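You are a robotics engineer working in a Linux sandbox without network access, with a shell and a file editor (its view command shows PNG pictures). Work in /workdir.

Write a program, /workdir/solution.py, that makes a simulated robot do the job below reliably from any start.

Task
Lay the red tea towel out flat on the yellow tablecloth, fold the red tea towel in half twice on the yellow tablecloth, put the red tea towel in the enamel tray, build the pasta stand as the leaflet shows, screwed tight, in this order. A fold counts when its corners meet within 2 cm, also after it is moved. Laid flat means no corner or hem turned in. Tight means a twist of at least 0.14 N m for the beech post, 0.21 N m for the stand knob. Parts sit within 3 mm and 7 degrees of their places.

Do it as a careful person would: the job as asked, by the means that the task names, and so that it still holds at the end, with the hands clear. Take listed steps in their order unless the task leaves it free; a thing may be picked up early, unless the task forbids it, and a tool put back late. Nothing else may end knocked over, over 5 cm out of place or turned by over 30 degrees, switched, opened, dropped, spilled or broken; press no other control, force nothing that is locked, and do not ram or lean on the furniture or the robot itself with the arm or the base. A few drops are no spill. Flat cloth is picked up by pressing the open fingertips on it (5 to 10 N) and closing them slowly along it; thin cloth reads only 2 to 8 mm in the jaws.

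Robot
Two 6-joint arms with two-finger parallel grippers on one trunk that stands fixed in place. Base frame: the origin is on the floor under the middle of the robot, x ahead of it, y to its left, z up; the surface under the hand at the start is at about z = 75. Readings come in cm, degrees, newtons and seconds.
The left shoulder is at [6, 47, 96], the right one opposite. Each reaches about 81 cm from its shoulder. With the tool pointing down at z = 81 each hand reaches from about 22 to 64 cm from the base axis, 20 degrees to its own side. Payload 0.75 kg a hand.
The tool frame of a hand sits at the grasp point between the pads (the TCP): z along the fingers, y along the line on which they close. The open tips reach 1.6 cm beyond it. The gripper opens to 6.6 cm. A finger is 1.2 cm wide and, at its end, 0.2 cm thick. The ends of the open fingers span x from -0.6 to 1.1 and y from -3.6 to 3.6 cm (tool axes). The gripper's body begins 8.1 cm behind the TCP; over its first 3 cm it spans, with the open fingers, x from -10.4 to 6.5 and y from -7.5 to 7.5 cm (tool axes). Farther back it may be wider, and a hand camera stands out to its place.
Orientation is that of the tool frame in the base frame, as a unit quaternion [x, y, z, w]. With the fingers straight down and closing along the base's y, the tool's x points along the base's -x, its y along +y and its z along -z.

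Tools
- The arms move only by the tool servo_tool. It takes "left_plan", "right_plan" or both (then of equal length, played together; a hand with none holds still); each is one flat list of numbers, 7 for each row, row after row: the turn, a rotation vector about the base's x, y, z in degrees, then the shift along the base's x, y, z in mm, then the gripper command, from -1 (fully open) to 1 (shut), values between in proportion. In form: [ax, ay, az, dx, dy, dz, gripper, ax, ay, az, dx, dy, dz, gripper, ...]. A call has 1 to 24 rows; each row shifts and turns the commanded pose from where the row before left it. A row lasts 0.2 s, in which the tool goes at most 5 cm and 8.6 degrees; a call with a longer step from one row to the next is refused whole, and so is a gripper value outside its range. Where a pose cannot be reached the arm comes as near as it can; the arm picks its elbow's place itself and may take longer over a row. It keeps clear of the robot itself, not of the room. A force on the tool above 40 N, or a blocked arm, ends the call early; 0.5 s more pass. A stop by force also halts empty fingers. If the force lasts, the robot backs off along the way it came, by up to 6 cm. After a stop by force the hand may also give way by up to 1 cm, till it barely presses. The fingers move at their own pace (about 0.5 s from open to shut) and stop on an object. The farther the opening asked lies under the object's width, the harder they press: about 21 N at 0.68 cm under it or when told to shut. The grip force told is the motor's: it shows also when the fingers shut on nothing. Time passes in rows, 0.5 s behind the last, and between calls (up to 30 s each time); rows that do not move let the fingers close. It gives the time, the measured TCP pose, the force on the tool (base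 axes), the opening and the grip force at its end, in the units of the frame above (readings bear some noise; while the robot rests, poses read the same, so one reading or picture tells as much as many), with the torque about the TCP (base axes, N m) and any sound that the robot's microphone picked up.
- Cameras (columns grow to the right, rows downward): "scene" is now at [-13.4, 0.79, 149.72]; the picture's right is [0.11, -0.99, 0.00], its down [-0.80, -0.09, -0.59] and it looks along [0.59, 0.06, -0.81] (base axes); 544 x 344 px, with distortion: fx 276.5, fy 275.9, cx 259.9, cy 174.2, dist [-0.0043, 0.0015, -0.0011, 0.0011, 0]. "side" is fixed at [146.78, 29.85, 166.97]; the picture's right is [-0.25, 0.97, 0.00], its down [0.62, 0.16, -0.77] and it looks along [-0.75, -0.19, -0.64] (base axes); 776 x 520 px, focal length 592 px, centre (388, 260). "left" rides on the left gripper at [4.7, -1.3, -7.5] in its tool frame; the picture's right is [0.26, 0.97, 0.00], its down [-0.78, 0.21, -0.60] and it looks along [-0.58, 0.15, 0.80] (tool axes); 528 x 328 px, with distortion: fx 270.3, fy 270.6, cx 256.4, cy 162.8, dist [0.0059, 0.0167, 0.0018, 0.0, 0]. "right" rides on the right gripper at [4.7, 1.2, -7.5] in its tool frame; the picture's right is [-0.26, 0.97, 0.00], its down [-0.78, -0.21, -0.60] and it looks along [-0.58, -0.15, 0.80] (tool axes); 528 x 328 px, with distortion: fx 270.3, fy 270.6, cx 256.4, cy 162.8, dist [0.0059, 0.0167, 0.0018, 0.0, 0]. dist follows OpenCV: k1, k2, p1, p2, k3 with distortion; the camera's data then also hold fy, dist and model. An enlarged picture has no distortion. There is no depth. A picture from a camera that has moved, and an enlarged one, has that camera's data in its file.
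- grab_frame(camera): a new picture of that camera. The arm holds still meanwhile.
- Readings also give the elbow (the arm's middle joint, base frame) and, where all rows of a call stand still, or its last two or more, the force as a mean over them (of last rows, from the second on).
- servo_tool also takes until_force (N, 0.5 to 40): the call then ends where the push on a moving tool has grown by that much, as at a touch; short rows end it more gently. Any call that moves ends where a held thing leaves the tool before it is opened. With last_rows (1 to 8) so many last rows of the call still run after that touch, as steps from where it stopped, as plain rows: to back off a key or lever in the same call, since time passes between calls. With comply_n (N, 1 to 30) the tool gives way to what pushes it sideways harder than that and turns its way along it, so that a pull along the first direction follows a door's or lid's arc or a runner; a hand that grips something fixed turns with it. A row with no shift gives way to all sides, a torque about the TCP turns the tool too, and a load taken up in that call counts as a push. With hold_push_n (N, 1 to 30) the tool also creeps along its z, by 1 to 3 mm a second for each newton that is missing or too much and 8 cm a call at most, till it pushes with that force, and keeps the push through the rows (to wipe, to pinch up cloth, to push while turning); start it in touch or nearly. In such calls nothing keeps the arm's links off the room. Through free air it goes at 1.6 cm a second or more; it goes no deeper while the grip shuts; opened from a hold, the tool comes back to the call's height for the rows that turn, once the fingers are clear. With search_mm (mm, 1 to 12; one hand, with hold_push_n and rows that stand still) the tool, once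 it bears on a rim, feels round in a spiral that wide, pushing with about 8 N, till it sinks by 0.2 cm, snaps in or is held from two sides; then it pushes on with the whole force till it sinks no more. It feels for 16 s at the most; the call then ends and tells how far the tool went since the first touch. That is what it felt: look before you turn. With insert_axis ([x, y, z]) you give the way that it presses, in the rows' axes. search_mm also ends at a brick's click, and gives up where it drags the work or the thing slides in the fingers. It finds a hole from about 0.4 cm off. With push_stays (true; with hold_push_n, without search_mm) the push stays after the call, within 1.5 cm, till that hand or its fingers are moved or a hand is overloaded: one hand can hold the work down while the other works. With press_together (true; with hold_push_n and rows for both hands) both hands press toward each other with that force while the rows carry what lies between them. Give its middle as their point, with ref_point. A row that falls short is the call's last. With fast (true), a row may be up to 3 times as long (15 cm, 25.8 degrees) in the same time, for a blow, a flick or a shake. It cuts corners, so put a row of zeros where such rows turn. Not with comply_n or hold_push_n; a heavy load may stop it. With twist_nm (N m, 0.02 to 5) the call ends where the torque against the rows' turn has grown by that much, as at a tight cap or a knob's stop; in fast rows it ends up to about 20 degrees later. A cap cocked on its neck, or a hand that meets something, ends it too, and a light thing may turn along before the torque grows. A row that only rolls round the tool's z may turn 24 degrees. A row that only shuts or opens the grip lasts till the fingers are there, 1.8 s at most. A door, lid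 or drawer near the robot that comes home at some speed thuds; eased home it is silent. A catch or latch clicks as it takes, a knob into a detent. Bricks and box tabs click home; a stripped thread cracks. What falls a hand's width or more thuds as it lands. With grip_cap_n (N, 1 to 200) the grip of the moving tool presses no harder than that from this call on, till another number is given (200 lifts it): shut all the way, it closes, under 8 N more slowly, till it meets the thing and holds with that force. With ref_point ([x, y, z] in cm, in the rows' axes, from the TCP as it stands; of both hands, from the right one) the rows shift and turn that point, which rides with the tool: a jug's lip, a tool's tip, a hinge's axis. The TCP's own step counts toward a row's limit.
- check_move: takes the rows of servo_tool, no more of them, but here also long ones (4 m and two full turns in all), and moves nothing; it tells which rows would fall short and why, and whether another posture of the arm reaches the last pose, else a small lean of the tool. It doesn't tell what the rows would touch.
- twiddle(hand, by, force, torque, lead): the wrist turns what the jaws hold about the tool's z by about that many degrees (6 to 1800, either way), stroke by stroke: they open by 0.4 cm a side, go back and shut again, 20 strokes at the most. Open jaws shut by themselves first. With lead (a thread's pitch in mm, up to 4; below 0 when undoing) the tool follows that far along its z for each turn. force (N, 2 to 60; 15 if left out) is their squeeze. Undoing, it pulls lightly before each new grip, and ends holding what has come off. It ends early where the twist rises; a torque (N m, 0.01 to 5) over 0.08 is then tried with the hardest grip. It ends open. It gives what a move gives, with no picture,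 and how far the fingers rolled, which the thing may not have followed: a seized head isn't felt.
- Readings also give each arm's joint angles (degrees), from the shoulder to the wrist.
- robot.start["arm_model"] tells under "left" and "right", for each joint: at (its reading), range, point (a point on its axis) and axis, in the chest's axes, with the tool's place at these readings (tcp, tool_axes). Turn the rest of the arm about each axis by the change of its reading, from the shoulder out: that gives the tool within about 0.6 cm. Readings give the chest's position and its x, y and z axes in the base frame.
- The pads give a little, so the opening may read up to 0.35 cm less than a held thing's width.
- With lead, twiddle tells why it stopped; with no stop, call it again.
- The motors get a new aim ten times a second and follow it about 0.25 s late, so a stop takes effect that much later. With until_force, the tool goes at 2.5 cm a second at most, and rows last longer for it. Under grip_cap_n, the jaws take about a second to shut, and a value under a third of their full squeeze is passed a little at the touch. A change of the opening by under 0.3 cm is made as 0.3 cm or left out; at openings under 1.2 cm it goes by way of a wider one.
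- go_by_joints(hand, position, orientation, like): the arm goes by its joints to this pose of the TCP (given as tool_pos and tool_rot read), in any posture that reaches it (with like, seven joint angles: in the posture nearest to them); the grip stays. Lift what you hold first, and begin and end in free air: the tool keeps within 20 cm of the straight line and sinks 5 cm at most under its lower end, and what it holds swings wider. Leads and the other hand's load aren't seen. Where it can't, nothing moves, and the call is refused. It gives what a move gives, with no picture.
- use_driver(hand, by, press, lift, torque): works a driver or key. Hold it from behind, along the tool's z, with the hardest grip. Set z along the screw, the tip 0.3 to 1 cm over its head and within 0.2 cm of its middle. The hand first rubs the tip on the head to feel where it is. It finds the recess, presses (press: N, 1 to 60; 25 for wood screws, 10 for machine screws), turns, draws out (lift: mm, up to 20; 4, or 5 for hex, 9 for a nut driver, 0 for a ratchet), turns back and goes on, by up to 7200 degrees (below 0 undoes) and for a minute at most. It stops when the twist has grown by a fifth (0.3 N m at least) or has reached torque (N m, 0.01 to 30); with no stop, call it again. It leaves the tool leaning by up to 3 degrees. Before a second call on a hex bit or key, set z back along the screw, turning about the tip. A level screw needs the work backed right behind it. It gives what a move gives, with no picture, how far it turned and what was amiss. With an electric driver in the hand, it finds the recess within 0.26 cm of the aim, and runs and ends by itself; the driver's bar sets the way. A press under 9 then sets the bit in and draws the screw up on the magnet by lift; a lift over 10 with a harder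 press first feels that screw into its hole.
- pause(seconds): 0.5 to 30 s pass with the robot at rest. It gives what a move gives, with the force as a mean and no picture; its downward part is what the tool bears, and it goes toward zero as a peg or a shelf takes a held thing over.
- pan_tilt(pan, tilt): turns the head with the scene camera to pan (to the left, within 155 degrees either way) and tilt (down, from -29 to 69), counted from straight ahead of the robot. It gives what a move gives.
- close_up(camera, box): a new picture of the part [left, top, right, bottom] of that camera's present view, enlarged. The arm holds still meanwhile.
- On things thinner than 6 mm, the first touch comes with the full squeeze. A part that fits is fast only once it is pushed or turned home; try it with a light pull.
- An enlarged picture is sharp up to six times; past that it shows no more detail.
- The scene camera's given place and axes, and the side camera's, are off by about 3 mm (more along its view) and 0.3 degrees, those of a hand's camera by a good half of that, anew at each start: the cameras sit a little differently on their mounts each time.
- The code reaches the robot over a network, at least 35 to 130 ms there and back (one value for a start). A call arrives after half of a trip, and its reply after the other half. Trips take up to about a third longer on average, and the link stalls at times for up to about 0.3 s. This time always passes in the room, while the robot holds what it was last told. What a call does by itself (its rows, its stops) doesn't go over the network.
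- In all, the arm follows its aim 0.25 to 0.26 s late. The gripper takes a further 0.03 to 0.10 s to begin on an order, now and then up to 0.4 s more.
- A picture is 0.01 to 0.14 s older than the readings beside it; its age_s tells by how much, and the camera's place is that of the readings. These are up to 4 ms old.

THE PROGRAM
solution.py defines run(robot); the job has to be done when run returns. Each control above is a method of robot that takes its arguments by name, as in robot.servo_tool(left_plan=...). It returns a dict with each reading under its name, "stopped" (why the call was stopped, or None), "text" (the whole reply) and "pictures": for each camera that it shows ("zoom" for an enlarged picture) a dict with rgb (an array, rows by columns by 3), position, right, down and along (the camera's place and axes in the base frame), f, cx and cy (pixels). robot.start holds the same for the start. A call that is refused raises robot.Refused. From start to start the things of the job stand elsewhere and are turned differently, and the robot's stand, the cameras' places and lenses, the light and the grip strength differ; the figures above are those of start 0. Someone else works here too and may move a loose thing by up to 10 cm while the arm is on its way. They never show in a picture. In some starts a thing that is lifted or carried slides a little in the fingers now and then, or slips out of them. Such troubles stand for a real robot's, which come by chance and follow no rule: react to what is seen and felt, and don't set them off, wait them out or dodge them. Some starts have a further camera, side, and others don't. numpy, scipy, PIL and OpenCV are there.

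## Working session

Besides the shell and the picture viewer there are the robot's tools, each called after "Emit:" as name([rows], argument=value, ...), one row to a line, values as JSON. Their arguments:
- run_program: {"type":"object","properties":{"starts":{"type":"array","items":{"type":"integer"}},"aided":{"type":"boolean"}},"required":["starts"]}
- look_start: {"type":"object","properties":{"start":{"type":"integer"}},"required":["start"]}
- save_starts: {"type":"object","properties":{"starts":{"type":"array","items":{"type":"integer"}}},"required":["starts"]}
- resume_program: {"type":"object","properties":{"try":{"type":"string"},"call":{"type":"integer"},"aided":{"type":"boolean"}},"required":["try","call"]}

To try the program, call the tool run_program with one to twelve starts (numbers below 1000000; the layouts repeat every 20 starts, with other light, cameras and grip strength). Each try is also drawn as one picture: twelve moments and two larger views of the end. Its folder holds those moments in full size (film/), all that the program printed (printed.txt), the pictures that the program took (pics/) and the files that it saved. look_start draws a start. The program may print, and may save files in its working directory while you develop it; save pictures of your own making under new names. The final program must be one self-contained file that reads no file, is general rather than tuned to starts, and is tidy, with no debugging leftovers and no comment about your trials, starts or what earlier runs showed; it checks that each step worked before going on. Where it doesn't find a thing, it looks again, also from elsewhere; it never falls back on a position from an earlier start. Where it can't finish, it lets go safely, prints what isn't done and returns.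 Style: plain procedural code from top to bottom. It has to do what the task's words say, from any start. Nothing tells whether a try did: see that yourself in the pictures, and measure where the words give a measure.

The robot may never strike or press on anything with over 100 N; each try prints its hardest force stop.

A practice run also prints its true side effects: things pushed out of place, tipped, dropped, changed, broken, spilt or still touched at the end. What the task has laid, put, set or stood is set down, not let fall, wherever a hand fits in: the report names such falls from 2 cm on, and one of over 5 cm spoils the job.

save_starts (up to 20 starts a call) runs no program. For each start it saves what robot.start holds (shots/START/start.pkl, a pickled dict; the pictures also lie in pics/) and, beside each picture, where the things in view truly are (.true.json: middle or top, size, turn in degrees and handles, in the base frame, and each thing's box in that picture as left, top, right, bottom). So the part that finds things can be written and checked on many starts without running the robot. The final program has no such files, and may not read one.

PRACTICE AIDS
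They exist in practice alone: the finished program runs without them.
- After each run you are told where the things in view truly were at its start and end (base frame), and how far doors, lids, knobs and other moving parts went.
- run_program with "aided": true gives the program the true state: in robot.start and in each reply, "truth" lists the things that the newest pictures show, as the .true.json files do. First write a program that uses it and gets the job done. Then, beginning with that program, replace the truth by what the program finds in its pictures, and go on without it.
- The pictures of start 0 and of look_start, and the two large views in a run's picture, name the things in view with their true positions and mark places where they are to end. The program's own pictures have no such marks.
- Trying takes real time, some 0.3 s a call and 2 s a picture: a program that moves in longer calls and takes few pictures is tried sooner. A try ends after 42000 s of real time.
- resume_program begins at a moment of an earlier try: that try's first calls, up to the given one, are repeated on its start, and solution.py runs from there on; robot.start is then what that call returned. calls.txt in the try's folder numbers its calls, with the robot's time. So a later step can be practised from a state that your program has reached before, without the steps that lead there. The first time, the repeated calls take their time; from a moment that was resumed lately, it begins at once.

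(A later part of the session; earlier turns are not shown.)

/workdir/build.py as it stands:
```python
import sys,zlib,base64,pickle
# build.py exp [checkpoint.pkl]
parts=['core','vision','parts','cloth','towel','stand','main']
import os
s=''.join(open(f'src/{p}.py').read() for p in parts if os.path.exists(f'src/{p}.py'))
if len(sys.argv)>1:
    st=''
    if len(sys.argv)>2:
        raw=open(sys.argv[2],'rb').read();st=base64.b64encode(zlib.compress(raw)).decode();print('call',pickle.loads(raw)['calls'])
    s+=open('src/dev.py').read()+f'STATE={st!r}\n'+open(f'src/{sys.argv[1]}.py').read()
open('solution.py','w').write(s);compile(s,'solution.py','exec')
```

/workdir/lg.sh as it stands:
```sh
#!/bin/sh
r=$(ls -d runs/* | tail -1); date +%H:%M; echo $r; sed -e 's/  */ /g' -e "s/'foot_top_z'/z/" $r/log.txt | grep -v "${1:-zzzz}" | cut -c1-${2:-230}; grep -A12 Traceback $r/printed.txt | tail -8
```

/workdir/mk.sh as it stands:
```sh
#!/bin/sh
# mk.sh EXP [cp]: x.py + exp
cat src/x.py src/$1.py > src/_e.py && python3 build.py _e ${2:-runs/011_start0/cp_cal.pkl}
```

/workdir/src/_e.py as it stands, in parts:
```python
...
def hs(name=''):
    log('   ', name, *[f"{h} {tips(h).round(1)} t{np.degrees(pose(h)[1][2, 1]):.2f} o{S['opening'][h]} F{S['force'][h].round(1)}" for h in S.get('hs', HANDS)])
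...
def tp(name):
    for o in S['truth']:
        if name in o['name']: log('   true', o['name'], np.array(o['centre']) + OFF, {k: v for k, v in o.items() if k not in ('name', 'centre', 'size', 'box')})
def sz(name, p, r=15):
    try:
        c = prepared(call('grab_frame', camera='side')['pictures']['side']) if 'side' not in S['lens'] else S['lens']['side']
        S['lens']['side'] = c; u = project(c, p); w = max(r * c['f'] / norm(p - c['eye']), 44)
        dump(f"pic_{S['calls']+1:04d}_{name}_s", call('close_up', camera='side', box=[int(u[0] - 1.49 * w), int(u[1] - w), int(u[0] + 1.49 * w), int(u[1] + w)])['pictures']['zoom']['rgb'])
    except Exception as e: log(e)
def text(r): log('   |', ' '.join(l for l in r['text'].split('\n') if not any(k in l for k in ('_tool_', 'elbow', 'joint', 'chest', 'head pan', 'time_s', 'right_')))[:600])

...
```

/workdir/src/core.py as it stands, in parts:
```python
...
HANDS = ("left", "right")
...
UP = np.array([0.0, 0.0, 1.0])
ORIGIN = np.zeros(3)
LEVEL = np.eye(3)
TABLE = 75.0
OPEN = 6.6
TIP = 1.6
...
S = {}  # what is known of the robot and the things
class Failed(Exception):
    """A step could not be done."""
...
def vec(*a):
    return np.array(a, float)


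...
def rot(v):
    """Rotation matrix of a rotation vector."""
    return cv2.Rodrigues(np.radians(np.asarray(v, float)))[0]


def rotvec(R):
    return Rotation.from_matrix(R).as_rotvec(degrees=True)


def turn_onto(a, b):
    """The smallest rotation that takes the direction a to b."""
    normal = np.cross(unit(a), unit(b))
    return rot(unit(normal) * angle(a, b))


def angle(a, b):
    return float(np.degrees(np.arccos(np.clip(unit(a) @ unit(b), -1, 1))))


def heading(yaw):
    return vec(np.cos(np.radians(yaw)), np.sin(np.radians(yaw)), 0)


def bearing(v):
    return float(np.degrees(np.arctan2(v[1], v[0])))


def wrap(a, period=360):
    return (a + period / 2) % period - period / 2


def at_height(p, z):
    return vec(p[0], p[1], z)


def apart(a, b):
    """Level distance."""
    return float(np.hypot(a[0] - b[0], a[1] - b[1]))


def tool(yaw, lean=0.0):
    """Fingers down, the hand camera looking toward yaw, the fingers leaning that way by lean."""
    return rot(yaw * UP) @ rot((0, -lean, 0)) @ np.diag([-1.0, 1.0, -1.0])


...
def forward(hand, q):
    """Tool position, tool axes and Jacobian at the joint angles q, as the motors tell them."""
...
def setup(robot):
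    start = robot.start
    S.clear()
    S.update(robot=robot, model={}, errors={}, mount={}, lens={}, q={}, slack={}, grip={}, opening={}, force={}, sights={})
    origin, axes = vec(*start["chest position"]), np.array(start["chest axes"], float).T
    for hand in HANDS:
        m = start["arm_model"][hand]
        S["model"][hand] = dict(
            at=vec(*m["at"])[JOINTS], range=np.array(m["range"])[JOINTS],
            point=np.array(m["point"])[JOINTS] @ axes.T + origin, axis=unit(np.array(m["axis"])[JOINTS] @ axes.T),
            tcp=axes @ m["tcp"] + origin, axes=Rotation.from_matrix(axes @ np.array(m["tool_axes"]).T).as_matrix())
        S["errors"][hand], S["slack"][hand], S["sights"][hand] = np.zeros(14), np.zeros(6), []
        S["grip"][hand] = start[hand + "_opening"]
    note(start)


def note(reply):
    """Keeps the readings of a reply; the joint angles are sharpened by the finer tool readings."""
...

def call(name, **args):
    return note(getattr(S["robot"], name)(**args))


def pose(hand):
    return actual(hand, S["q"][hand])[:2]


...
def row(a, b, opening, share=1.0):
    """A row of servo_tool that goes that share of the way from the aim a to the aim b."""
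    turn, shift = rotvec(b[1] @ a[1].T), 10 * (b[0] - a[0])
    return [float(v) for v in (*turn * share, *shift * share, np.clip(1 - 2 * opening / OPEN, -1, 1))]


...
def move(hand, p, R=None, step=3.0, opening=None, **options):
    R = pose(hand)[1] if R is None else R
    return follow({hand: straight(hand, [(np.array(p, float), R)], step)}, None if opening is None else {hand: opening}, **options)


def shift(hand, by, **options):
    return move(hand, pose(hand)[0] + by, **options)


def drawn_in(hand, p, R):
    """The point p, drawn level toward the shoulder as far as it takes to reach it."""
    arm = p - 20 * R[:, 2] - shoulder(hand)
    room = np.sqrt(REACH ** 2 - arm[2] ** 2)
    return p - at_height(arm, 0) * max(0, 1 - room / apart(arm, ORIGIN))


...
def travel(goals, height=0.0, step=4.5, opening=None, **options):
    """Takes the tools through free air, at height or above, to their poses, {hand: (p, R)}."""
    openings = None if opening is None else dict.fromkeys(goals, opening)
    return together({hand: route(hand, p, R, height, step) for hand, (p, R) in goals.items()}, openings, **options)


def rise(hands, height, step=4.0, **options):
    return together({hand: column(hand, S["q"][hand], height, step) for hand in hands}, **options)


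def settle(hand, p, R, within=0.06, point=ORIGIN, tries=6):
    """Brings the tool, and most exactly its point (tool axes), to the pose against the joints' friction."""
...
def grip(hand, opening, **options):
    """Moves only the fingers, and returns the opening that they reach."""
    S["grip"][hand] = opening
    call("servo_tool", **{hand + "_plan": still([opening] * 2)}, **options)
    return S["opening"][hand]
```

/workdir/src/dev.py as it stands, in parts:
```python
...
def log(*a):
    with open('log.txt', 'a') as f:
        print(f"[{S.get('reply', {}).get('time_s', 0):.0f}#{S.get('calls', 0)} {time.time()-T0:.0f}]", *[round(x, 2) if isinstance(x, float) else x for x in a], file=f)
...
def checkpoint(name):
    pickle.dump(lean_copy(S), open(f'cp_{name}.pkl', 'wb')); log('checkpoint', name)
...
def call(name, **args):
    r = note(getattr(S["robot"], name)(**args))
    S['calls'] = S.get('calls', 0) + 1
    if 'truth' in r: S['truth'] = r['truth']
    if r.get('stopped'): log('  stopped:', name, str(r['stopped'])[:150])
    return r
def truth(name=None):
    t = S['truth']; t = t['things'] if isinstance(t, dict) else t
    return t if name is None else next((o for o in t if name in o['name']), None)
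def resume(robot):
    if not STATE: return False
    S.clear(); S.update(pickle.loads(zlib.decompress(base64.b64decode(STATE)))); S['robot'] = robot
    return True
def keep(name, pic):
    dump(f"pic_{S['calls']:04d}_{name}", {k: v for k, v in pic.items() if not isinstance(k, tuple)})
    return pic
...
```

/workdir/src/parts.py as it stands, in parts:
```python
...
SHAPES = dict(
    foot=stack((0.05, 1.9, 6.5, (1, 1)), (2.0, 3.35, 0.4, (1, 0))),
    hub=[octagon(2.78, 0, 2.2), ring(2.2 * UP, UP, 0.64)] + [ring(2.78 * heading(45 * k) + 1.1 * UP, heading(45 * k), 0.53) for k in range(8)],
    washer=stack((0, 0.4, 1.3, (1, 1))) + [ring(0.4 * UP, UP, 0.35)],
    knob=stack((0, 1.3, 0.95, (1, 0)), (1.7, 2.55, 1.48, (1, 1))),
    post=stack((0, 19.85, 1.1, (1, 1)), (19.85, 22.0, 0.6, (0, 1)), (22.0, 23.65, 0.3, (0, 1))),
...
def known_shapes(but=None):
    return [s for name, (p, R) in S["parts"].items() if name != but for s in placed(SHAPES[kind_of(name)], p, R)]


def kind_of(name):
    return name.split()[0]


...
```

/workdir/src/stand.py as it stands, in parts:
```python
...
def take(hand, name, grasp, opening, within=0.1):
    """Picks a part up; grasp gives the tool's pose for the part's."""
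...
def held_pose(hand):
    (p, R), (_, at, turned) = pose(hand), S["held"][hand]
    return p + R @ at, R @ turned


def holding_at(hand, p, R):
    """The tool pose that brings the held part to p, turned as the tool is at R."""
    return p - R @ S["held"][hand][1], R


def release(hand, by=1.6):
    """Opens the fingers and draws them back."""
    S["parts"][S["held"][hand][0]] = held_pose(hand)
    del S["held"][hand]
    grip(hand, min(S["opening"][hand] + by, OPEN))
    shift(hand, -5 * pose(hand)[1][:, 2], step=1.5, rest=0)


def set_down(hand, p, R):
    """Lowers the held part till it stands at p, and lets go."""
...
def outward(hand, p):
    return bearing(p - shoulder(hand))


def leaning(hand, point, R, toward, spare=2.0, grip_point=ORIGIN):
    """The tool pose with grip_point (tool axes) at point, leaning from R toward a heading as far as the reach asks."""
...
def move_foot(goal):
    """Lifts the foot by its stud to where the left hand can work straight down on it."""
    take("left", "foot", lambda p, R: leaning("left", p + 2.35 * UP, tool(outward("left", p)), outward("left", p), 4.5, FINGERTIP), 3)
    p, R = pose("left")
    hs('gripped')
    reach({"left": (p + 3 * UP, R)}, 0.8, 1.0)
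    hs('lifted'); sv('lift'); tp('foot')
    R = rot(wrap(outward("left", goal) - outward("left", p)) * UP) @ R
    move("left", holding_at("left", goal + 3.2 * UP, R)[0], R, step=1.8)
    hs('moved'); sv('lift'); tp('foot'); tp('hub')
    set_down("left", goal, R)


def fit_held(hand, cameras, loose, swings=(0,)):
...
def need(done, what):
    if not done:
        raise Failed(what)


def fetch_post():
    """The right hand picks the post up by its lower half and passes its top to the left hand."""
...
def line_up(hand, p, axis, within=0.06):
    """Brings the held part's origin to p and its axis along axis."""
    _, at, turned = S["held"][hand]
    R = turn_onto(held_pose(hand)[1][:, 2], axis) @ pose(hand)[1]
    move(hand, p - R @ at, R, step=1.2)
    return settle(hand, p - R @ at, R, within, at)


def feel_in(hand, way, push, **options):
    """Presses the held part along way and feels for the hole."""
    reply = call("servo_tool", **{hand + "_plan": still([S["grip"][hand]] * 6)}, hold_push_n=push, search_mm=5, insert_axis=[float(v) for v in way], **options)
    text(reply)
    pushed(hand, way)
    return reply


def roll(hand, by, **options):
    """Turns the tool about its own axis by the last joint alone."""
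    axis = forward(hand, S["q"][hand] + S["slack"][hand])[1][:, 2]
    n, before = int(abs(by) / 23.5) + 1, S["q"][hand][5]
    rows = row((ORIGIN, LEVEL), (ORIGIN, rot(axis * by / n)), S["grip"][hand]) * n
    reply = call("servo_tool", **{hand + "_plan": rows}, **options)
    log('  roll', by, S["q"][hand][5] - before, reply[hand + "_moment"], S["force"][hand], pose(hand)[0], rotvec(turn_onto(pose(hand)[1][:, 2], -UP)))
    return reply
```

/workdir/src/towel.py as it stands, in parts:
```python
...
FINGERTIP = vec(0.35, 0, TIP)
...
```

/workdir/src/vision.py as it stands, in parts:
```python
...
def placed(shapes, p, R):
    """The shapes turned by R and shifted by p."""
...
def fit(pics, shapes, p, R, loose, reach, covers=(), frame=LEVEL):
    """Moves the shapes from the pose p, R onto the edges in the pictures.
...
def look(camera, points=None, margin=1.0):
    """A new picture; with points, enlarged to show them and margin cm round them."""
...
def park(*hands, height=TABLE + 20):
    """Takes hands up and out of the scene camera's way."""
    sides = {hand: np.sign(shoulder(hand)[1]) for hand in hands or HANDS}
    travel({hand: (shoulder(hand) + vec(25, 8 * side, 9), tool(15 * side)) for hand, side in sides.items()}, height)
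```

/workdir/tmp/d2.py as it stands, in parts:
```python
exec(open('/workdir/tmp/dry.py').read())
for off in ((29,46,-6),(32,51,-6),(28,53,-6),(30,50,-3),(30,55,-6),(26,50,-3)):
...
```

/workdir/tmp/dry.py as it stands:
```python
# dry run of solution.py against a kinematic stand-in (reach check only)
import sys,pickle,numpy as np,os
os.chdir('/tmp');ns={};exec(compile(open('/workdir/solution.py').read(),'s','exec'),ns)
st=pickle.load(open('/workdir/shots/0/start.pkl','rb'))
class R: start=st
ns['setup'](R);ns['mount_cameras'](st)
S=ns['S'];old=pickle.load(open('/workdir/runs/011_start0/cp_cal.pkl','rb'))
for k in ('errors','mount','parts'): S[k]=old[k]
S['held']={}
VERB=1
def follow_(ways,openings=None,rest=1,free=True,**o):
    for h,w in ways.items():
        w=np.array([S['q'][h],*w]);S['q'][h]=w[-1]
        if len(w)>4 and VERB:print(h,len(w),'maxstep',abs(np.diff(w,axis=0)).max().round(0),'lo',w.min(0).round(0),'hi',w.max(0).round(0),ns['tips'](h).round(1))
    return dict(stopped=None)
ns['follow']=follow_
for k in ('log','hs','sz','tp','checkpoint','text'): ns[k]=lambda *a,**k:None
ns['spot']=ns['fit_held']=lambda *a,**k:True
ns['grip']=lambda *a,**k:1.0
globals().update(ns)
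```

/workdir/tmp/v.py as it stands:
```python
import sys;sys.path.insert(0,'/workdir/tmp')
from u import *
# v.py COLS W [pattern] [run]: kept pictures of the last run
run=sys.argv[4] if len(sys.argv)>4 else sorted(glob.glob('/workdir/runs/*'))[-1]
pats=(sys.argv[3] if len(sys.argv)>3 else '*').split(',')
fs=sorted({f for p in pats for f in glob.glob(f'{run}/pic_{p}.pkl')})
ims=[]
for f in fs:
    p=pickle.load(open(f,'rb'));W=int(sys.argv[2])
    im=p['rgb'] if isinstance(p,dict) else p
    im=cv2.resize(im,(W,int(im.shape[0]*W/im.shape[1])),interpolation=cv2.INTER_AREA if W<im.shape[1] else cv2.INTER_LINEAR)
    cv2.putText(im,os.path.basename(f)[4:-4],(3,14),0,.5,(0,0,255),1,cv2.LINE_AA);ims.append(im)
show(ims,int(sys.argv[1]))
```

```bash
cd /workdir && ./lg.sh zzz 400
```

```text
10:19
runs/042_start0
[120#80 14] True [-0.02 -0.08 3.79]
[120#80 14] true beech post [43.3 20.35 90.7 ] {'yaw': 51.0, 'tilt': 0, z: [78.8, 102.6]}
[120#80 14] true marble foot [43.4 20.55 76.7 ] {'yaw': -80.0, 'tilt': 0, z: [75.0, 78.4]}
[122#81 18] [ 0.1 -0.05 3.35] [ 5.94 -4.53 3.14]
[122#82 19] true beech post [43.2 20.55 90.3 ] {'yaw': 51.0, 'tilt': 1, z: [78.4, 102.1]}
[124#83 24] roll 140 -140.65 [-0.08, -0.06, 0.01] [-5.5 4.9 -2.6] [42.8 21.02 96.87] [-0.99 -3.79 0. ]
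[124#83 24] [-2.01 1.03 3.01]
[124#84 25] true beech post [42.3 21.15 89.9 ] {'yaw': -89.0, 'tilt': 3, z: [78.0, 101.8]}
[124#84 25] true marble foot [43.4 20.55 76.7 ] {'yaw': -80.0, 'tilt': 0, z: [75.0, 78.4]}
[133#93 42] roll -11.39 11.02 [0.01, 0.07, 0.03] [ 5.8 -3.2 1.5] [43.44 20.59 96.02] [-0.19 0.07 0. ]
[136#95 47] roll 310 -43.01 [-0.08, -0.14, 0.03] [-1.3 1.9 -2.3] [43.14 20.52 96.04] [-0.09 -0.72 0. ]
[136#96 48] true beech post [22.2 24.45 76. ] {'yaw': -50.0, 'tilt': 94, z: [74.1, 78.0]}
[136#96 48] true marble foot [43.4 20.55 76.7 ] {'yaw': -80.0, 'tilt': 0, z: [75.0, 78.4]}
[138#98 50] roll 20.19 -0.04 [0.02, 0.16, -0.03] [ 1.3 0. -0.9] [43.1 20.54 96.08] [-0.36 -0.73 0. ]
[140#100 53] roll 310 -0.16 [-0.04, -0.08, 0.03] [ 1.6 -0.9 -1.3] [43.25 20.45 96.1 ] [-0.08 -0.3 0. ]
[140#101 53] true beech post [-14.2 25.45 1.1 ] {'yaw': 95.0, 'tilt': 90, z: [-0.4, 2.7]}
[140#101 53] true marble foot [43.4 20.55 76.7 ] {'yaw': -80.0, 'tilt': 0, z: [75.0, 78.4]}
[142#103 56] roll 20.4 -0.04 [-0.06, -0.04, 0.04] [ 1. -0.8 -1.2] [43.18 20.33 96.08] [-0.09 -0.29 0. ]
[144#105 58] roll 310 0.0 [-0.11, -0.13, 0.0] [-2.2 2.3 -2.3] [42.94 20.29 96.09] [-0.53 -0.56 0. ]
[144#106 59] true beech post [-14.2 25.45 1.1 ] {'yaw': 95.0, 'tilt': 90, z: [-0.4, 2.7]}
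[144#106 59] true marble foot [43.4 20.55 76.7 ] {'yaw': -80.0, 'tilt': 0, z: [75.0, 78.4]}
[146#108 61] roll 20.32 0.08 [0.08, 0.16, -0.03] [ 2.2 -1.1 -1.1] [42.92 20.27 96.09] [-0.71 -0.42 0. ]
[148#110 64] roll 310 -0.17 [0.09, 0.12, 0.01] [ 5.4 -2.9 -0.4] [42.99 20.18 96.1 ] [-0.73 -0.01 0. ]
[148#111 64] true beech post [-14.2 25.45 1.1 ] {'yaw': 95.0, 'tilt': 90, z: [-0.4, 2.7]}
[148#111 64] true marble foot [43.4 20.55 76.7 ] {'yaw': -80.0, 'tilt': 0, z: [75.0, 78.4]}
[150#113 66] roll 20.35 -0.02 [-0.07, -0.12, 0.04] [-0.6 0.6 -1.8] [42.91 20.14 96.09] [-0.83 -0.1 0. ]
[152#115 69] roll 310 -0.02 [0.06, 0.12, 0.01] [ 1.5 -1. -0.8] [42.79 20. 96.2 ] [-0.98 -0.04 0. ]
[152#116 70] true beech post [-14.2 25.45 1.1 ] {'yaw': 95.0, 'tilt': 90, z: [-0.4, 2.7]}
[152#116 70] true marble foot [43.4 20.55 76.7 ] {'yaw': -80.0, 'tilt': 0, z: [75.0, 78.4]}
[154#118 72] roll 20.44 0.08 [-0.02, 0.1, -0.06] [ 0.4 -0.4 -1.5] [42.81 19.99 96.2 ] [-1.17 0.13 0. ]
[156#120 75] roll 310 0.06 [0.02, 0.15, -0.02] [ 3.8 -2.2 0.6] [42.75 19.93 96.18] [-1.34 0.22 0. ]
[156#121 75] true beech post [-14.2 25.45 1.1 ] {'yaw': 95.0, 'tilt': 90, z: [-0.4, 2.7]}
[156#121 75] true marble foot [43.4 20.55 76.7 ] {'yaw': -80.0, 'tilt': 0, z: [75.0, 78.4]}
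[158#123 78] roll 20.3 0.03 [-0.03, 0.01, -0.01] [ 1.5 -0.2 -1.7] [42.71 19.88 96.2 ] [-1.37 0.18 0. ]
[160#125 80] roll 310 0.01 [-0.01, 0.06, 0.02] [ 1.6 -0.3 -1.2] [42.68 19.75 96.24] [-1.5 0.53 0. ]
[160#126 81] true beech post [-14.2 25.45 1.1 ] {'yaw': 95.0, 'tilt': 90, z: [-0.4, 2.7]}
[160#126 81] true marble foot [43.4 20.55 76.7 ] {'yaw': -80.0, 'tilt': 0, z: [75.0, 78.4]}
[160#126 81] checkpoint tw
```

```bash
cd /workdir
python3 - <<'E'
s=open('src/core.py').read()
s=s.replace('''def call(name, **args):
    return note(getattr(S["robot"], name)(**args))
''','''def track(reply, args):
    """Follows how the tools are told to stand; a stop sets the aim of both arms to where they are."""
    for hand in HANDS:
        for turn in np.reshape(args.get(hand + "_plan", []), (-1, 7))[:, :3]:
            S["aim"][hand] = rot(turn) @ S["aim"][hand]
        if reply.get("stopped"):
            S["aim"][hand], S["slack"][hand] = forward(hand, S["q"][hand])[1], np.zeros(6)
    return reply


def call(name, **args):
    return track(note(getattr(S["robot"], name)(**args)), args)
''')
s=s.replace("force={}, sights={})","force={}, sights={}, held={})")
s=s.replace("    note(start)\n","    note(start)\n    S[\"aim\"] = {hand: forward(hand, S[\"q\"][hand])[1] for hand in HANDS}\n")
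open('src/core.py','w').write(s)
s=open('src/dev.py').read()
s=s.replace("    r = note(getattr(S[\"robot\"], name)(**args))\n","    r = track(note(getattr(S[\"robot\"], name)(**args)), args)\n")
s=s.replace("S['robot'] = robot\n    return True","S['robot'] = robot\n    S.setdefault('held', {}); S.setdefault('aim', {h: forward(h, S['q'][h] + S['slack'][h])[1] for h in HANDS})\n    return True")
open('src/dev.py','w').write(s)
s=open('src/stand.py').read()
s=s.replace('''    axis = forward(hand, S["q"][hand] + S["slack"][hand])[1][:, 2]
''','''    axis = S["aim"][hand][:, 2]
''')
s+='''

def gauge(hand, base, cameras, point, margin, loose):
    """Corrects where the held part is believed to be, relative to the part base, by pictures that show both round point."""
    name, (p, R), (here, axes) = S["held"][hand][0], held_pose(hand), pose(hand)
    shapes, (at, turned), pics = SHAPES[kind_of(name)], S["parts"][base], []
    for camera in cameras:
        pic = keep('g_' + camera, look(camera, point, margin))
        seen, _, share, _ = fit([pic], SHAPES[kind_of(base)], at, turned, (0.4, 0.4, 0.2, 0, 0, 0), 0.6, placed(shapes, p, R) + known_shapes(base), pic["axes"])
        log('   reg', camera, seen - at, share)
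        if share > 0.45:
            pics.append(dict(pic, eye=pic["eye"] + at - seen))
    q, R, share, _ = fit(pics, shapes, p, R, loose, 0.6, known_shapes(), axes)
    log('gauge', name, q - at, q - p, share)
    if share > 0.45:
        S["held"][hand] = name, axes.T @ (q - here), axes.T @ R
    return share > 0.45
'''
open('src/stand.py','w').write(s)
E
cat > src/s3.py <<'E'

def run(robot):
    resume(robot); S['hs'] = ['left']
    f = S['parts']['foot'][0]; f[2] = TABLE
    z0 = forward('left', S['q']['left'])[1][:, 2]; a = S['aim']['left'][:, 2]; roll('left', -150); z1 = forward('left', S['q']['left'])[1][:, 2]
    T = rot(a * -150); d = np.linalg.lstsq(T - np.eye(3), z1 - z0, rcond=1e-3)[0]; log('delta', np.degrees(d))
    S['aim']['left'] = turn_onto(a, a + T @ d) @ S['aim']['left']
    for k in range(5):
        log(line_up('left', f + 3.65 * UP, UP, 0.06), held_pose('left')[0] - f)
        gauge('left', 'foot', ('scene', 'right', 'left'), f + 4 * UP, 6.5, (0.3, 0.3, 0.3, 1, 1, 0)); tp('post')
        if apart(held_pose('left')[0], f) < 0.07: break
    tp('foot')
    shift('left', -0.9 * UP, step=0.3); hs('down'); log(held_pose('left')[0] - f)
    gauge('left', 'foot', ('scene', 'right'), f + 4 * UP, 6.5, (0.3, 0.3, 0.3, 1, 1, 0)); tp('post'); checkpoint('in')
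    if truth('post')['foot_top_z'][0] > 78.1 or truth('post')['tilt'] > 2: return
    roll('left', 200, twist_nm=0.2); sz('tw', f + 4 * UP, 7); tp('post'); tp('foot')
    if truth('post')['foot_top_z'][0] > 77.8 or truth('post')['tilt'] > 2: return
    del S['held']['left']
    for k in range(7):
        grip('left', 3.4)
        if k == 0:
            R = turn_onto(pose('left')[1][:, 2], -UP) @ pose('left')[1]; move('left', f + 21 * UP, R); settle('left', f + 21 * UP, R)
        roll('left', S['q']['left'][5] - 160)
        if grip('left', 0) < 1.7: break
        r = roll('left', 320, twist_nm=0.2); sz('tw', f + 4 * UP, 7); tp('post'); tp('foot')
        if r['stopped']: text(r); break
    checkpoint('tw')
E
./mk.sh s3 runs/040_start0/cp_over.pkl
```

```text
call 75
```

Emit:
resume_program(try="040_start0", call=75, aided=true)

```text
start 0: the program ran to its end; ended at 192 s after 58 calls; force stops 0; side effects: stand post is still touched; picture: runs/043_start0/film.png
truly, at the start (base frame, cm): red tea towel middle [46.5, 27.4, 76.0], its own corners [[29.7, 34.5, 75.1], [28.4, 21.3, 75.1], [63.8, 21.8, 75.1], [61.5, 36.3, 75.1]], 51% lying open; yellow tablecloth top [58.6, 16.1, 75.0], turned -90.0 degrees; towel tray top [39.6, 48.6, 75.4], turned -75.0 degrees; marble foot middle [50.1, 3.1, 77.6], turned -90.0 degrees; walnut hub middle [34.6, 5.1, 77.0], turned -90.0 degrees; brass washer middle [49.1, -12.9, 76.9], turned -90.0 degrees; drying rod middle [36.1, -2.4, 77.1], turned -90.0 degrees; drying rod middle [36.1, -6.2, 77.1], turned -90.0 degrees; drying rod middle [36.1, -10.0, 77.1], turned -90.0 degrees; drying rod middle [36.1, -13.8, 77.1], turned -90.0 degrees; drying rod middle [36.1, -17.6, 77.1], turned -90.0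 degrees; drying rod middle [36.1, -21.4, 77.1], turned -90.0 degrees; drying rod middle [36.1, -25.2, 77.1], turned -90.0 degrees; drying rod middle [36.1, -29.0, 77.1], turned -90.0 degrees; beech post middle [55.6, -17.8, 77.7], turned 0.0 degrees; stand knob middle [49.1, -20.9, 77.4], turned -90.0 degrees
truly, at the end (base frame, cm): red tea towel middle [39.1, 46.5, 78.1], its own corners [[37.5, 51.9, 75.5], [33.5, 44.3, 75.5], [46.5, 45.6, 75.5], [40.7, 50.4, 75.5]], 21% lying open; yellow tablecloth top [58.6, 16.1, 75.0], turned -90.0 degrees; towel tray top [39.6, 48.6, 75.4], turned -75.0 degrees; marble foot middle [44.5, 20.6, 77.2], turned -153.0 degrees; walnut hub middle [34.3, 5.3, 77.0], turned -90.0 degrees; brass washer middle [48.9, -12.6, 76.9], turned -90.0 degrees; drying rod middle [35.8, -2.1, 77.1], turned -90.0 degrees; drying rod middle [35.8, -5.9, 77.1], turned -90.0 degrees; drying rod middle [35.8, -9.7, 77.1], turned -90.0 degrees; drying rod middle [35.9, -13.5, 77.1], turned -90.0 degrees; drying rod middle [35.9, -17.3, 77.1], turned -90.0 degrees; drying rod middle [36.0, -21.1, 77.1], turned -90.0 degrees; drying rod middle [36.0, -24.8, 77.1], turned -90.0 degrees; drying rod middle [36.0, -28.6, 77.1], turned -90.0 degrees; beech post middle [45.1, 19.7, 89.6], turned 122.0 degrees; stand knob middle [48.9, -20.5, 77.4], turned -90.0 degrees
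```

```bash
cd /workdir && ./lg.sh zzz 300; python3 tmp/v.py 3 400 '*g_*' ; python3 - <<'E'
from PIL import Image
im=Image.open('/workdir/tmp/m.png');im.crop((0,0,im.width,min(im.height,255))).save('/workdir/tmp/m.png')
E
```

```text
10:23
runs/043_start0
[116#76 4] roll -150 149.59 [-0.03, -0.13, 0.03] [-6.1 4. -3.7] [42.62 21.04 98.61] [-2.56 -2.69 0. ]
[116#76 4] delta [ 1.31 -0.98 -0.01]
[124#83 17] False [ 0.01 -0.03 3.77]
[124#84 18] reg scene [0. 0.02 0.09] 0.88
[124#85 19] reg right [-0.09 -0.15 0.14] 0.78
[124#86 20] reg left [ 0.08 0.04 -0.05] 0.98
[124#86 20] gauge post [-0.03 -0.2 3.87] [-0.04 -0.17 0.1 ] 0.99
[124#86 20] true beech post [43.4 20.45 90.6 ] {'yaw': -168.0, 'tilt': 1, z: [78.8, 102.5]}
[133#93 33] False [0.03 0. 3.68]
[133#94 34] reg scene [0. 0.02 0.09] 0.89
[133#95 35] reg right [-0.09 -0.15 0.14] 0.81
[133#96 35] reg left [ 0.08 0.05 -0.07] 0.98
[133#96 36] gauge post [ 0.01 -0.02 3.72] [-0.01 -0.02 0.04] 0.99
[133#96 36] true beech post [43.5 20.55 90.5 ] {'yaw': -168.0, 'tilt': 0, z: [78.6, 102.4]}
[133#96 36] true marble foot [43.4 20.55 76.7 ] {'yaw': -80.0, 'tilt': 0, z: [75.0, 78.4]}
[135#97 39] down left [43.6 20. 95. ] t0.73 o2.05 F[-4.8 1.3 0.8]
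[135#97 39] [-0.07 -0.03 2.81]
[135#98 40] reg scene [0.04 0.04 0.07] 0.93
[135#99 41] reg right [-0.12 -0.17 0.18] 0.82
[135#99 41] gauge post [0.06 0.04 2.73] [ 0.13 0.07 -0.08] 1.0
[135#99 41] true beech post [43.4 20.55 89.6 ] {'yaw': -168.0, 'tilt': 0, z: [77.7, 101.4]}
[135#99 41] checkpoint in
[138#100 46] roll 200 -199.05 [0.16, 0.14, 0.03] [-1.2 2.1 3.4] [43.59 20.6 96.6 ] [-1.19 -0.9 0. ]
[138#101 47] true beech post [43.6 20.35 89.6 ] {'yaw': -8.0, 'tilt': 1, z: [77.7, 101.5]}
[138#101 47] true marble foot [43.4 20.55 76.8 ] {'yaw': -80.0, 'tilt': 1, z: [75.0, 78.7]}
[150#110 62] roll -215.13 214.61 [0.0, 0.03, -0.04] [-0.2 -0.1 0.8] [43.36 20.17 95.93] [ 0.69 -0.36 0. ]
[154#112 71] roll 320 -318.81 [0.09, 0.03, 0.05] [ 5.1 -3.8 7.5] [43.58 20.26 95.86] [0.58 0.1 0. ]
[154#113 72] true beech post [43.4 20.25 89.5 ] {'yaw': 33.0, 'tilt': 1, z: [77.6, 101.3]}
[154#113 72] true marble foot [43.6 20.15 76.8 ] {'yaw': -85.0, 'tilt': 1, z: [75.0, 78.6]}
[159#115 80] roll -319.72 318.62 [-0.05, -0.01, 0.02] [ 1.2 -1. 1.7] [43.41 20.24 95.78] [ 0.75 -0.45 0. ]
[164#117 88] roll 320 -319.19 [0.29, 0.02, 0.03] [ 0.8 -2.8 4.7] [43.21 20.05 95.71] [ 0.52 -0.49 0. ]
[164#118 89] true beech post [43.4 19.95 89.3 ] {'yaw': 72.0, 'tilt': 0, z: [77.5, 101.2]}
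[164#118 89] true marble foot [43.2 19.95 76.7 ] {'yaw': -89.0, 'tilt': 0, z: [75.0, 78.5]}
[168#120 94] roll -320.25 319.47 [0.05, 0.14, 0.0] [ 1.6 -1.3 1. ] [43.42 20.13 95.85] [ 0.8 -0.39 0. ]
[173#122 102] roll 320 -319.16 [0.31, 0.12, 0.0] [ 1.7 -1.8 5.8] [43.22 20.14 95.66] [ 0.3 -0.58 0. ]
[173#123 103] true beech post [43.2 20.15 89.2 ] {'yaw': 113.0, 'tilt': 0, z: [77.3, 101.0]}
[173#123 103] true marble foot [43.2 20.15 76.7 ] {'yaw': -91.0, 'tilt': 0, z: [75.0, 78.4]}
[178#125 109] roll -319.97 319.11 [0.06, 0.06, -0.03] [ 2.9 -2.3 2. ] [43.34 20.11 95.72] [ 0.74 -0.48 0. ]
[182#127 118] roll 320 -318.73 [0.13, 0.17, 0.09] [ 5.6 -4.1 5.6] [43.42 20.16 95.62] [ 0.64 -0.28 0. ]
[182#128 119] true beech post [43. 20.15 89.1 ] {'yaw': 175.0, 'tilt': 0, z: [77.2, 100.9]}
[182#128 119] true marble foot [43. 20.15 76.7 ] {'yaw': -99.0, 'tilt': 0, z: [75.0, 78.4]}
[187#130 124] roll -319.55 318.27 [0.0, -0.02, 0.02] [ 1.6 -1.3 -0.7] [43.32 20.17 95.63] [ 0.63 -0.58 0. ]
[192#132 134] stopped: servo_tool stopped in row 8 (left hand): the held thing left the tool; the commanded pose is now the measured one
[192#132 134] roll 320 -162.52 [-0.09, -0.01, 0.04] [1.1 0.3 1.3] [43.39 20.51 95.84] [-0.09 -0.71 0. ]
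[192#133 134] true beech post [45.5 19.95 89.6 ] {'yaw': 122.0, 'tilt': 5, z: [77.7, 101.5]}
[192#133 134] true marble foot [44.9 20.85 77.2 ] {'yaw': -153.0, 'tilt': 5, z: [75.0, 79.5]}
[192#133 134] | left_contact_force: [1.1, 0.3, 1.3] left_moment: [-0.09, -0.01, 0.04] left_opening: 0.0 left_grasp_force: 16.4 stops so far: 1 stopped in row 8 (left hand): the held thing left the tool; the commanded pose is now the measured one
[192#133 134] checkpoint tw
```

View /workdir/tmp/m.png

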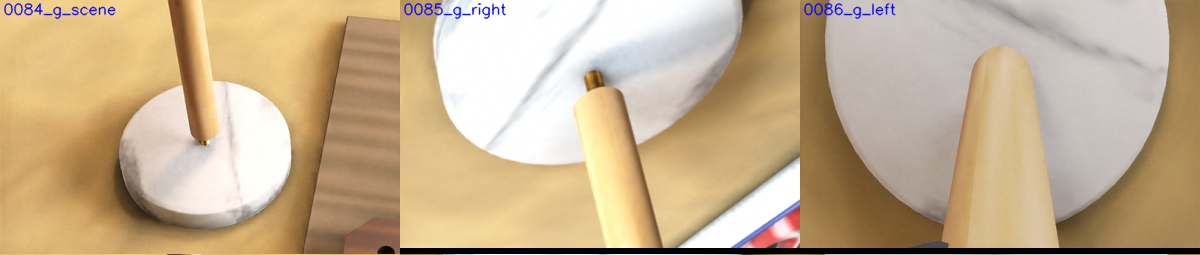

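```bash
cd /workdir
python3 - <<'E'
s=open('src/stand.py').read()
a=s.index('def feel_in');
s=s[:a]+'''def roll(hand, by, step=23.5, **options):
    """Turns the tool about its own axis by the last joint alone."""
    n, before = int(abs(by) / step) + 1, S["q"][hand][5]
    rows = row((ORIGIN, LEVEL), (ORIGIN, rot(S["aim"][hand][:, 2] * by / n)), S["grip"][hand]) * n
    reply = call("servo_tool", **{hand + "_plan": rows}, **options)
    log('  roll', by, before - S["q"][hand][5], reply[hand + "_moment"], S["force"][hand], pose(hand)[0], rotvec(turn_onto(pose(hand)[1][:, 2], -UP)), S["opening"][hand])
    return reply


def stand_shapes():
    """What is built so far, round the foot's origin."""
    return [s for name in S["built"] for s in placed(SHAPES[kind_of(name)], S["parts"][name][0] - foot(), S["parts"][name][1])]


def foot():
    return S["parts"]["foot"][0]


def spot_stand(camera, low, high, margin=7.0):
    """Corrects the place of the stand by a picture of it between two heights."""
    pic = keep('stand', look(camera, [foot() + low * UP, foot() + high * UP], margin))
    p, _, share, _ = fit([pic], stand_shapes(), foot(), LEVEL, (1, 1, 0, 0, 0, 0), 0.8)
    log('stand', p, p - foot(), share)
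    by = (p - foot()) * (share > 0.45)
    S["parts"].update({name: (S["parts"][name][0] + by, S["parts"][name][1]) for name in S["built"]})
    return share > 0.45


def gauge(hand, cameras, point, margin, loose):
    """Corrects where the held part is believed to be, relative to the stand, by pictures that show both round point."""
    name, (p, R), (here, axes) = S["held"][hand][0], held_pose(hand), pose(hand)
    shapes, pics = SHAPES[kind_of(name)], []
    for camera in cameras:
        pic = keep('g_' + camera, look(camera, point, margin))
        seen, _, share, _ = fit([pic], stand_shapes(), foot(), LEVEL, (0.4, 0.4, 0.2, 0, 0, 0), 0.6, placed(shapes, p, R), pic["axes"])
        log('   reg', camera, seen - foot(), share)
        if share > 0.45:
            pics.append(dict(pic, eye=pic["eye"] + foot() - seen))
    q, R, share, _ = fit(pics, shapes, p, R, loose, 0.6, placed(stand_shapes(), foot(), LEVEL), axes)
    log('gauge', name, q - foot(), q - p, share)
    if share > 0.45:
        S["held"][hand] = name, axes.T @ (q - here), axes.T @ R
    return share > 0.45


def put_on(entry, seat, cameras, margin):
    """The left hand lowers its part onto the stand's axis; it goes on at the height entry and comes to rest at seat."""
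    name, loose = S["held"]["left"][0], (0.3, 0.3, 0.3, 1, 1, 0)
    for _ in range(5):
        for _ in range(4):
            line_up("left", foot() + (entry + 0.3) * UP, UP)
            need(gauge("left", cameras, foot() + entry * UP, margin, loose), f"the {name} is not seen over the stand")
            if apart(held_pose("left")[0], foot()) < 0.07:
                break
        shift("left", (foot()[2] + seat - held_pose("left")[0][2]) * UP, step=0.35)
        hs('down')
        gauge("left", cameras, foot() + entry * UP, margin, loose); tp(name)
        if held_pose("left")[0][2] < foot()[2] + (entry + seat) / 2 and apart(held_pose("left")[0], foot()) < 0.25:
            S["parts"][name] = foot() + seat * UP, turn_onto(held_pose("left")[1][:, 2], UP) @ held_pose("left")[1]
            S["built"].append(name)
            return
        shift("left", (foot()[2] + entry + 0.6 - held_pose("left")[0][2]) * UP, step=0.5)
    raise Failed(f"the {name} does not go on")


def centre_on_stand(height, off=0.1):
    """Sets the open left hand upright round the stand's top, with the stand's axis off toward the camera."""
    spot_stand("left", 2, height - 4)
    R = turn_onto(pose("left")[1][:, 2], -UP) @ pose("left")[1]
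    settle("left", foot() + height * UP - off * R[:, 0], R, 0.12, tries=4)


def screw(name, height, width, pitch):
    """Turns the part that the left hand has put on its thread till it is tight."""
    turned = 0
    for stroke in range(12):
        before, fast = S["q"]["left"][5], turned < 1150
        reply = roll("left", min(before + 160, 1250 - turned if fast else 150), 23.5 if fast else 7, twist_nm=0.08)
        turned += before - S["q"]["left"][5]
        S["parts"][name] = S["parts"][name][0] - pitch * (before - S["q"]["left"][5]) / 360 * UP, LEVEL
        sz('tw', foot() + (height - 2 if name == 'knob' else 3) * UP, 7); tp(name); tp('foot')
        S["held"].pop("left", None)
        grip("left", width + 1.5)
        if reply["stopped"]:
            break
        roll("left", S["q"]["left"][5] - (160 if turned < 1150 else 100))
        centre_on_stand(height)
        need(grip("left", 0) > width - 0.45, f"the fingers miss the {name}")
    centre_on_stand(height, 0.25)
    grip("left", 0)
    for _ in range(6):
        roll("left", 6, 2); sz('tw', foot() + 10 * UP, 16); tp(name); tp('foot')
    grip("left", width + 2)


def watch(height):
    """Takes the right hand to where its camera sees the stand at that height from the side."""
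    way = outward("right", foot())
    travel({"right": leaning("right", foot() + (height + 1) * UP - 16 * heading(way), tool(way, 45), way)}, TABLE + 12, opening=OPEN)


def pass_on(name, place, height, opening):
    """The right hand brings a small part to the place where the left can take it straight from above."""
    lean = angle(leaning("right", place + height * UP, tool(0), outward("right", place), 2.0, FINGERTIP)[1][:, 2], -UP)

    def grasp(p, R=None):
        return leaning("right", p + height * UP, tool(outward("right", p), lean), outward("right", p), 1.0, FINGERTIP)

    log(take("right", name, grasp, opening))
    p, R = grasp(place)
    travel({"right": (p + 3 * UP, R)}, TABLE + 9, 3.5)
    set_down("right", place, R)


def fetch(name, height, opening, period=0):
    """The left hand takes a part from above and brings it over the stand."""
    def grasp(p, R):
        yaw = outward("left", p) + 40
        return leaning("left", p + height * UP, tool(yaw + (period and wrap(bearing(R[:, 0]) - yaw, period))), outward("left", p), 1.0, vec(0.15, 0, TIP))

    rise(["left"], TABLE + 31)
    p = S["parts"][name][0]
    travel({"left": (drawn_in("left", at_height(p, TABLE + 30), tool(0)), tool(0))}, TABLE + 31)
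    log(take("left", name, grasp, opening))
    travel({"left": holding_at("left", foot() + 28 * UP, tool(40))}, TABLE + 31, 3.5)
'''
s=s.replace('''    set_down("left", goal, R)
''','''    set_down("left", goal, R)
    S["parts"]["foot"], S["built"] = (at_height(foot(), TABLE), LEVEL), ["foot"]
''')
open('src/stand.py','w').write(s)
E
cat > src/s4.py <<'E'

def run(robot):
    resume(robot); S['hs'] = ['left']; S['built'] = ['foot', 'post']; S['parts']['post'] = foot() + 2.7 * UP, LEVEL
    screw('post', 21, 2.2, 0.125); checkpoint('post')
    place = S['parts']['hub'][0].copy(); S['place'] = place
    park('right'); fetch('hub', 0.4, OPEN, 45); top = S['parts']['post'][0][2] - TABLE
    watch(25); put_on(top + 22, top + 19.85, ('scene', 'right', 'left'), 5); release('left'); S['parts']['hub'] = foot() + (top + 19.85) * UP, S['parts']['hub'][1]
    sz('hub', foot() + 22 * UP, 7); tp('hub'); tp('post'); checkpoint('hub')
E
./mk.sh s4 runs/043_start0/cp_in.pkl; cat > tmp/d1.py <<'E'
exec(open('/workdir/tmp/dry.py').read())
ns['gauge']=ns['spot_stand']=lambda *a,**k:True
VERB=0;move_foot(vec(43,20.5,75)); fetch_post();VERB=1
travel({'left': holding_at('left', foot() + 5 * UP, tool(-35))}, TABLE + 28, 3)
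place=S['parts']['hub'][0].copy();park('right');fetch('hub',.4,OPEN,45);watch(25);put_on(24.2,22,(),5);release('left')
print('washer');pass_on('washer',place,.12,4);park('right');fetch('washer',.1,4);watch(26);put_on(25.8,24.2,(),5);release('left')
print('knob');pass_on('knob',place,1.1,4.5);park('right');fetch('knob',1,4.5)
E
python3 tmp/d1.py
```

```text
call 99
left 12 maxstep 6.0 lo [ 30.  18.  69.   3.  82. -10.] hi [35. 26. 78. 48. 91. -2.] [42.7 20.7 97.3]
right 16 maxstep 5.0 lo [-19. -18. 101.   1.  20.  -5.] hi [ 59.  15. 111.   1.  88.  -1.] [ 30.7 -54.9 103.4]
left 9 maxstep 8.0 lo [35. 19. 40.  3. 96. -2.] hi [ 55.  34.  64.   3. 105.  53.] [ 34.6   5.3 103.4]
left 8 maxstep 6.0 lo [55. 33. 43.  3. 67. 24.] hi [ 55.  37.  75.   3. 103.  53.] [34.8  5.4 83.3]
left 18 maxstep 11.0 lo [35. 19. 39.  3. 58. 24.] hi [ 55.  43.  78.   3. 106.  73.] [ 42.8  20.4 103.4]
right 18 maxstep 5.0 lo [-19. -18.  79.   1.  34.  -5.] hi [ 61.  23. 111.   1.  88.  -1.] [35.7  7.2 99.6]
left 9 maxstep 1.0 lo [35. 18. 74.  3. 82. 73.] hi [35. 19. 78.  3. 87. 73.] [42.8 20.4 97.4]
left 5 maxstep 3.0 lo [35. 18. 69.  3. 82. 73.] hi [35. 19. 78.  3. 92. 73.] [ 42.8  20.4 102.4]
washer
right 10 maxstep 4.0 lo [38. 23. 71.  1. 34. -1.] hi [61. 39. 79.  1. 63. -1.] [ 48.8 -13.3  83.8]
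right 12 maxstep 4.0 lo [38. 42. 48.  1. 55. -1.] hi [61. 55. 71.  1. 72. -1.] [34.9  5.3 79. ]
right 5 maxstep 2.0 lo [61. 52. 51.  1. 64. -1.] hi [61. 58. 53.  1. 68. -1.] [34.6  4.7 81. ]
right 21 maxstep 9.0 lo [-19. -18.  35.   1.  68.  -5.] hi [ 61.  52. 111.   1.  89.  -1.] [ 30.7 -54.9 103.4]
left 7 maxstep 5.0 lo [35. 19. 40.  3. 96. 53.] hi [ 55.  34.  64.   3. 105.  73.] [ 34.6   5.3 103.4]
left 8 maxstep 6.0 lo [55. 33. 43.  3. 66. 38.] hi [ 55.  37.  76.   3. 103.  53.] [34.7  5.4 83. ]
left 17 maxstep 10.0 lo [35. 18. 39.  3. 57. 38.] hi [ 55.  44.  78.   3. 106.  73.] [ 42.8  20.4 103.1]
right 18 maxstep 5.0 lo [-19. -18.  77.   1.  36.  -5.] hi [ 61.  23. 111.   1.  88.  -1.] [ 35.7   7.2 100.6]
left 7 maxstep 1.0 lo [35. 18. 71.  3. 86. 73.] hi [35. 18. 75.  3. 90. 73.] [42.8 20.4 99.3]
left 5 maxstep 3.0 lo [35. 18. 65.  3. 86. 73.] hi [35. 19. 75.  3. 96. 73.] [ 42.8  20.4 104.3]
knob
right 11 maxstep 3.0 lo [30. 23. 77.  1. 36. -2.] hi [61. 30. 87.  1. 56. -1.] [ 48.7 -21.3  83.9]
right 15 maxstep 4.0 lo [30. 34. 48.  1. 48. -2.] hi [61. 54. 86.  1. 72. -1.] [34.9  5.3 80. ]
right 5 maxstep 2.0 lo [61. 51. 51.  1. 65. -1.] hi [61. 57. 53.  1. 70. -1.] [34.6  4.7 82. ]
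right 21 maxstep 8.0 lo [-19. -18.  35.   1.  70.  -5.] hi [ 61.  51. 111.   1.  89.  -1.] [ 30.7 -54.9 103.4]
left 7 maxstep 5.0 lo [35. 19. 40.  3. 96. 53.] hi [ 55.  34.  65.   3. 105.  73.] [ 34.6   5.3 103.4]
left 8 maxstep 6.0 lo [55. 33. 43.  3. 68. 38.] hi [ 55.  36.  75.   3. 103.  53.] [34.7  5.4 83.9]
left 16 maxstep 11.0 lo [35. 19. 39.  3. 58. 38.] hi [ 55.  43.  78.   3. 106.  73.] [ 42.8  20.4 104. ]
```

Emit:
resume_program(try="043_start0", call=99, aided=true)

```text
start 0: the program ran to its end; ended at 270 s after 99 calls; force stops 0; side effects: none; picture: runs/044_start0/film.png
truly, at the start (base frame, cm): red tea towel middle [46.5, 27.4, 76.0], its own corners [[29.7, 34.5, 75.1], [28.4, 21.3, 75.1], [63.8, 21.8, 75.1], [61.5, 36.3, 75.1]], 51% lying open; yellow tablecloth top [58.6, 16.1, 75.0], turned -90.0 degrees; towel tray top [39.6, 48.6, 75.4], turned -75.0 degrees; marble foot middle [50.1, 3.1, 77.6], turned -90.0 degrees; walnut hub middle [34.6, 5.1, 77.0], turned -90.0 degrees; brass washer middle [49.1, -12.9, 76.9], turned -90.0 degrees; drying rod middle [36.1, -2.4, 77.1], turned -90.0 degrees; drying rod middle [36.1, -6.2, 77.1], turned -90.0 degrees; drying rod middle [36.1, -10.0, 77.1], turned -90.0 degrees; drying rod middle [36.1, -13.8, 77.1], turned -90.0 degrees; drying rod middle [36.1, -17.6, 77.1], turned -90.0 degrees; drying rod middle [36.1, -21.4, 77.1], turned -90.0 degrees; drying rod middle [36.1, -25.2, 77.1], turned -90.0 degrees; drying rod middle [36.1, -29.0, 77.1], turned -90.0 degrees; beech post middle [55.6, -17.8, 77.7], turned 0.0 degrees; stand knob middle [49.1, -20.9, 77.4], turned -90.0 degrees
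truly, at the end (base frame, cm): red tea towel middle [39.1, 46.5, 78.1], its own corners [[37.5, 51.9, 75.5], [33.5, 44.3, 75.5], [46.5, 45.6, 75.5], [40.7, 50.4, 75.5]], 21% lying open; yellow tablecloth top [58.6, 16.1, 75.0], turned -90.0 degrees; towel tray top [39.6, 48.6, 75.4], turned -75.0 degrees; marble foot middle [41.4, 21.3, 81.5], turned -127.0 degrees; walnut hub middle [42.2, 20.4, 103.9], turned 0.0 degrees; brass washer middle [48.9, -12.6, 76.9], turned -90.0 degrees; drying rod middle [35.8, -2.1, 77.1], turned -90.0 degrees; drying rod middle [35.8, -5.9, 77.1], turned -90.0 degrees; drying rod middle [35.8, -9.7, 77.1], turned -90.0 degrees; drying rod middle [35.9, -13.5, 77.1], turned -90.0 degrees; drying rod middle [35.9, -17.3, 77.1], turned -90.0 degrees; drying rod middle [36.0, -21.1, 77.1], turned -90.0 degrees; drying rod middle [36.0, -24.8, 77.1], turned -90.0 degrees; drying rod middle [36.0, -28.6, 77.1], turned -90.0 degrees; beech post middle [41.9, 20.8, 93.8], turned 153.0 degrees; stand knob middle [48.9, -20.5, 77.4], turned -90.0 degrees
```

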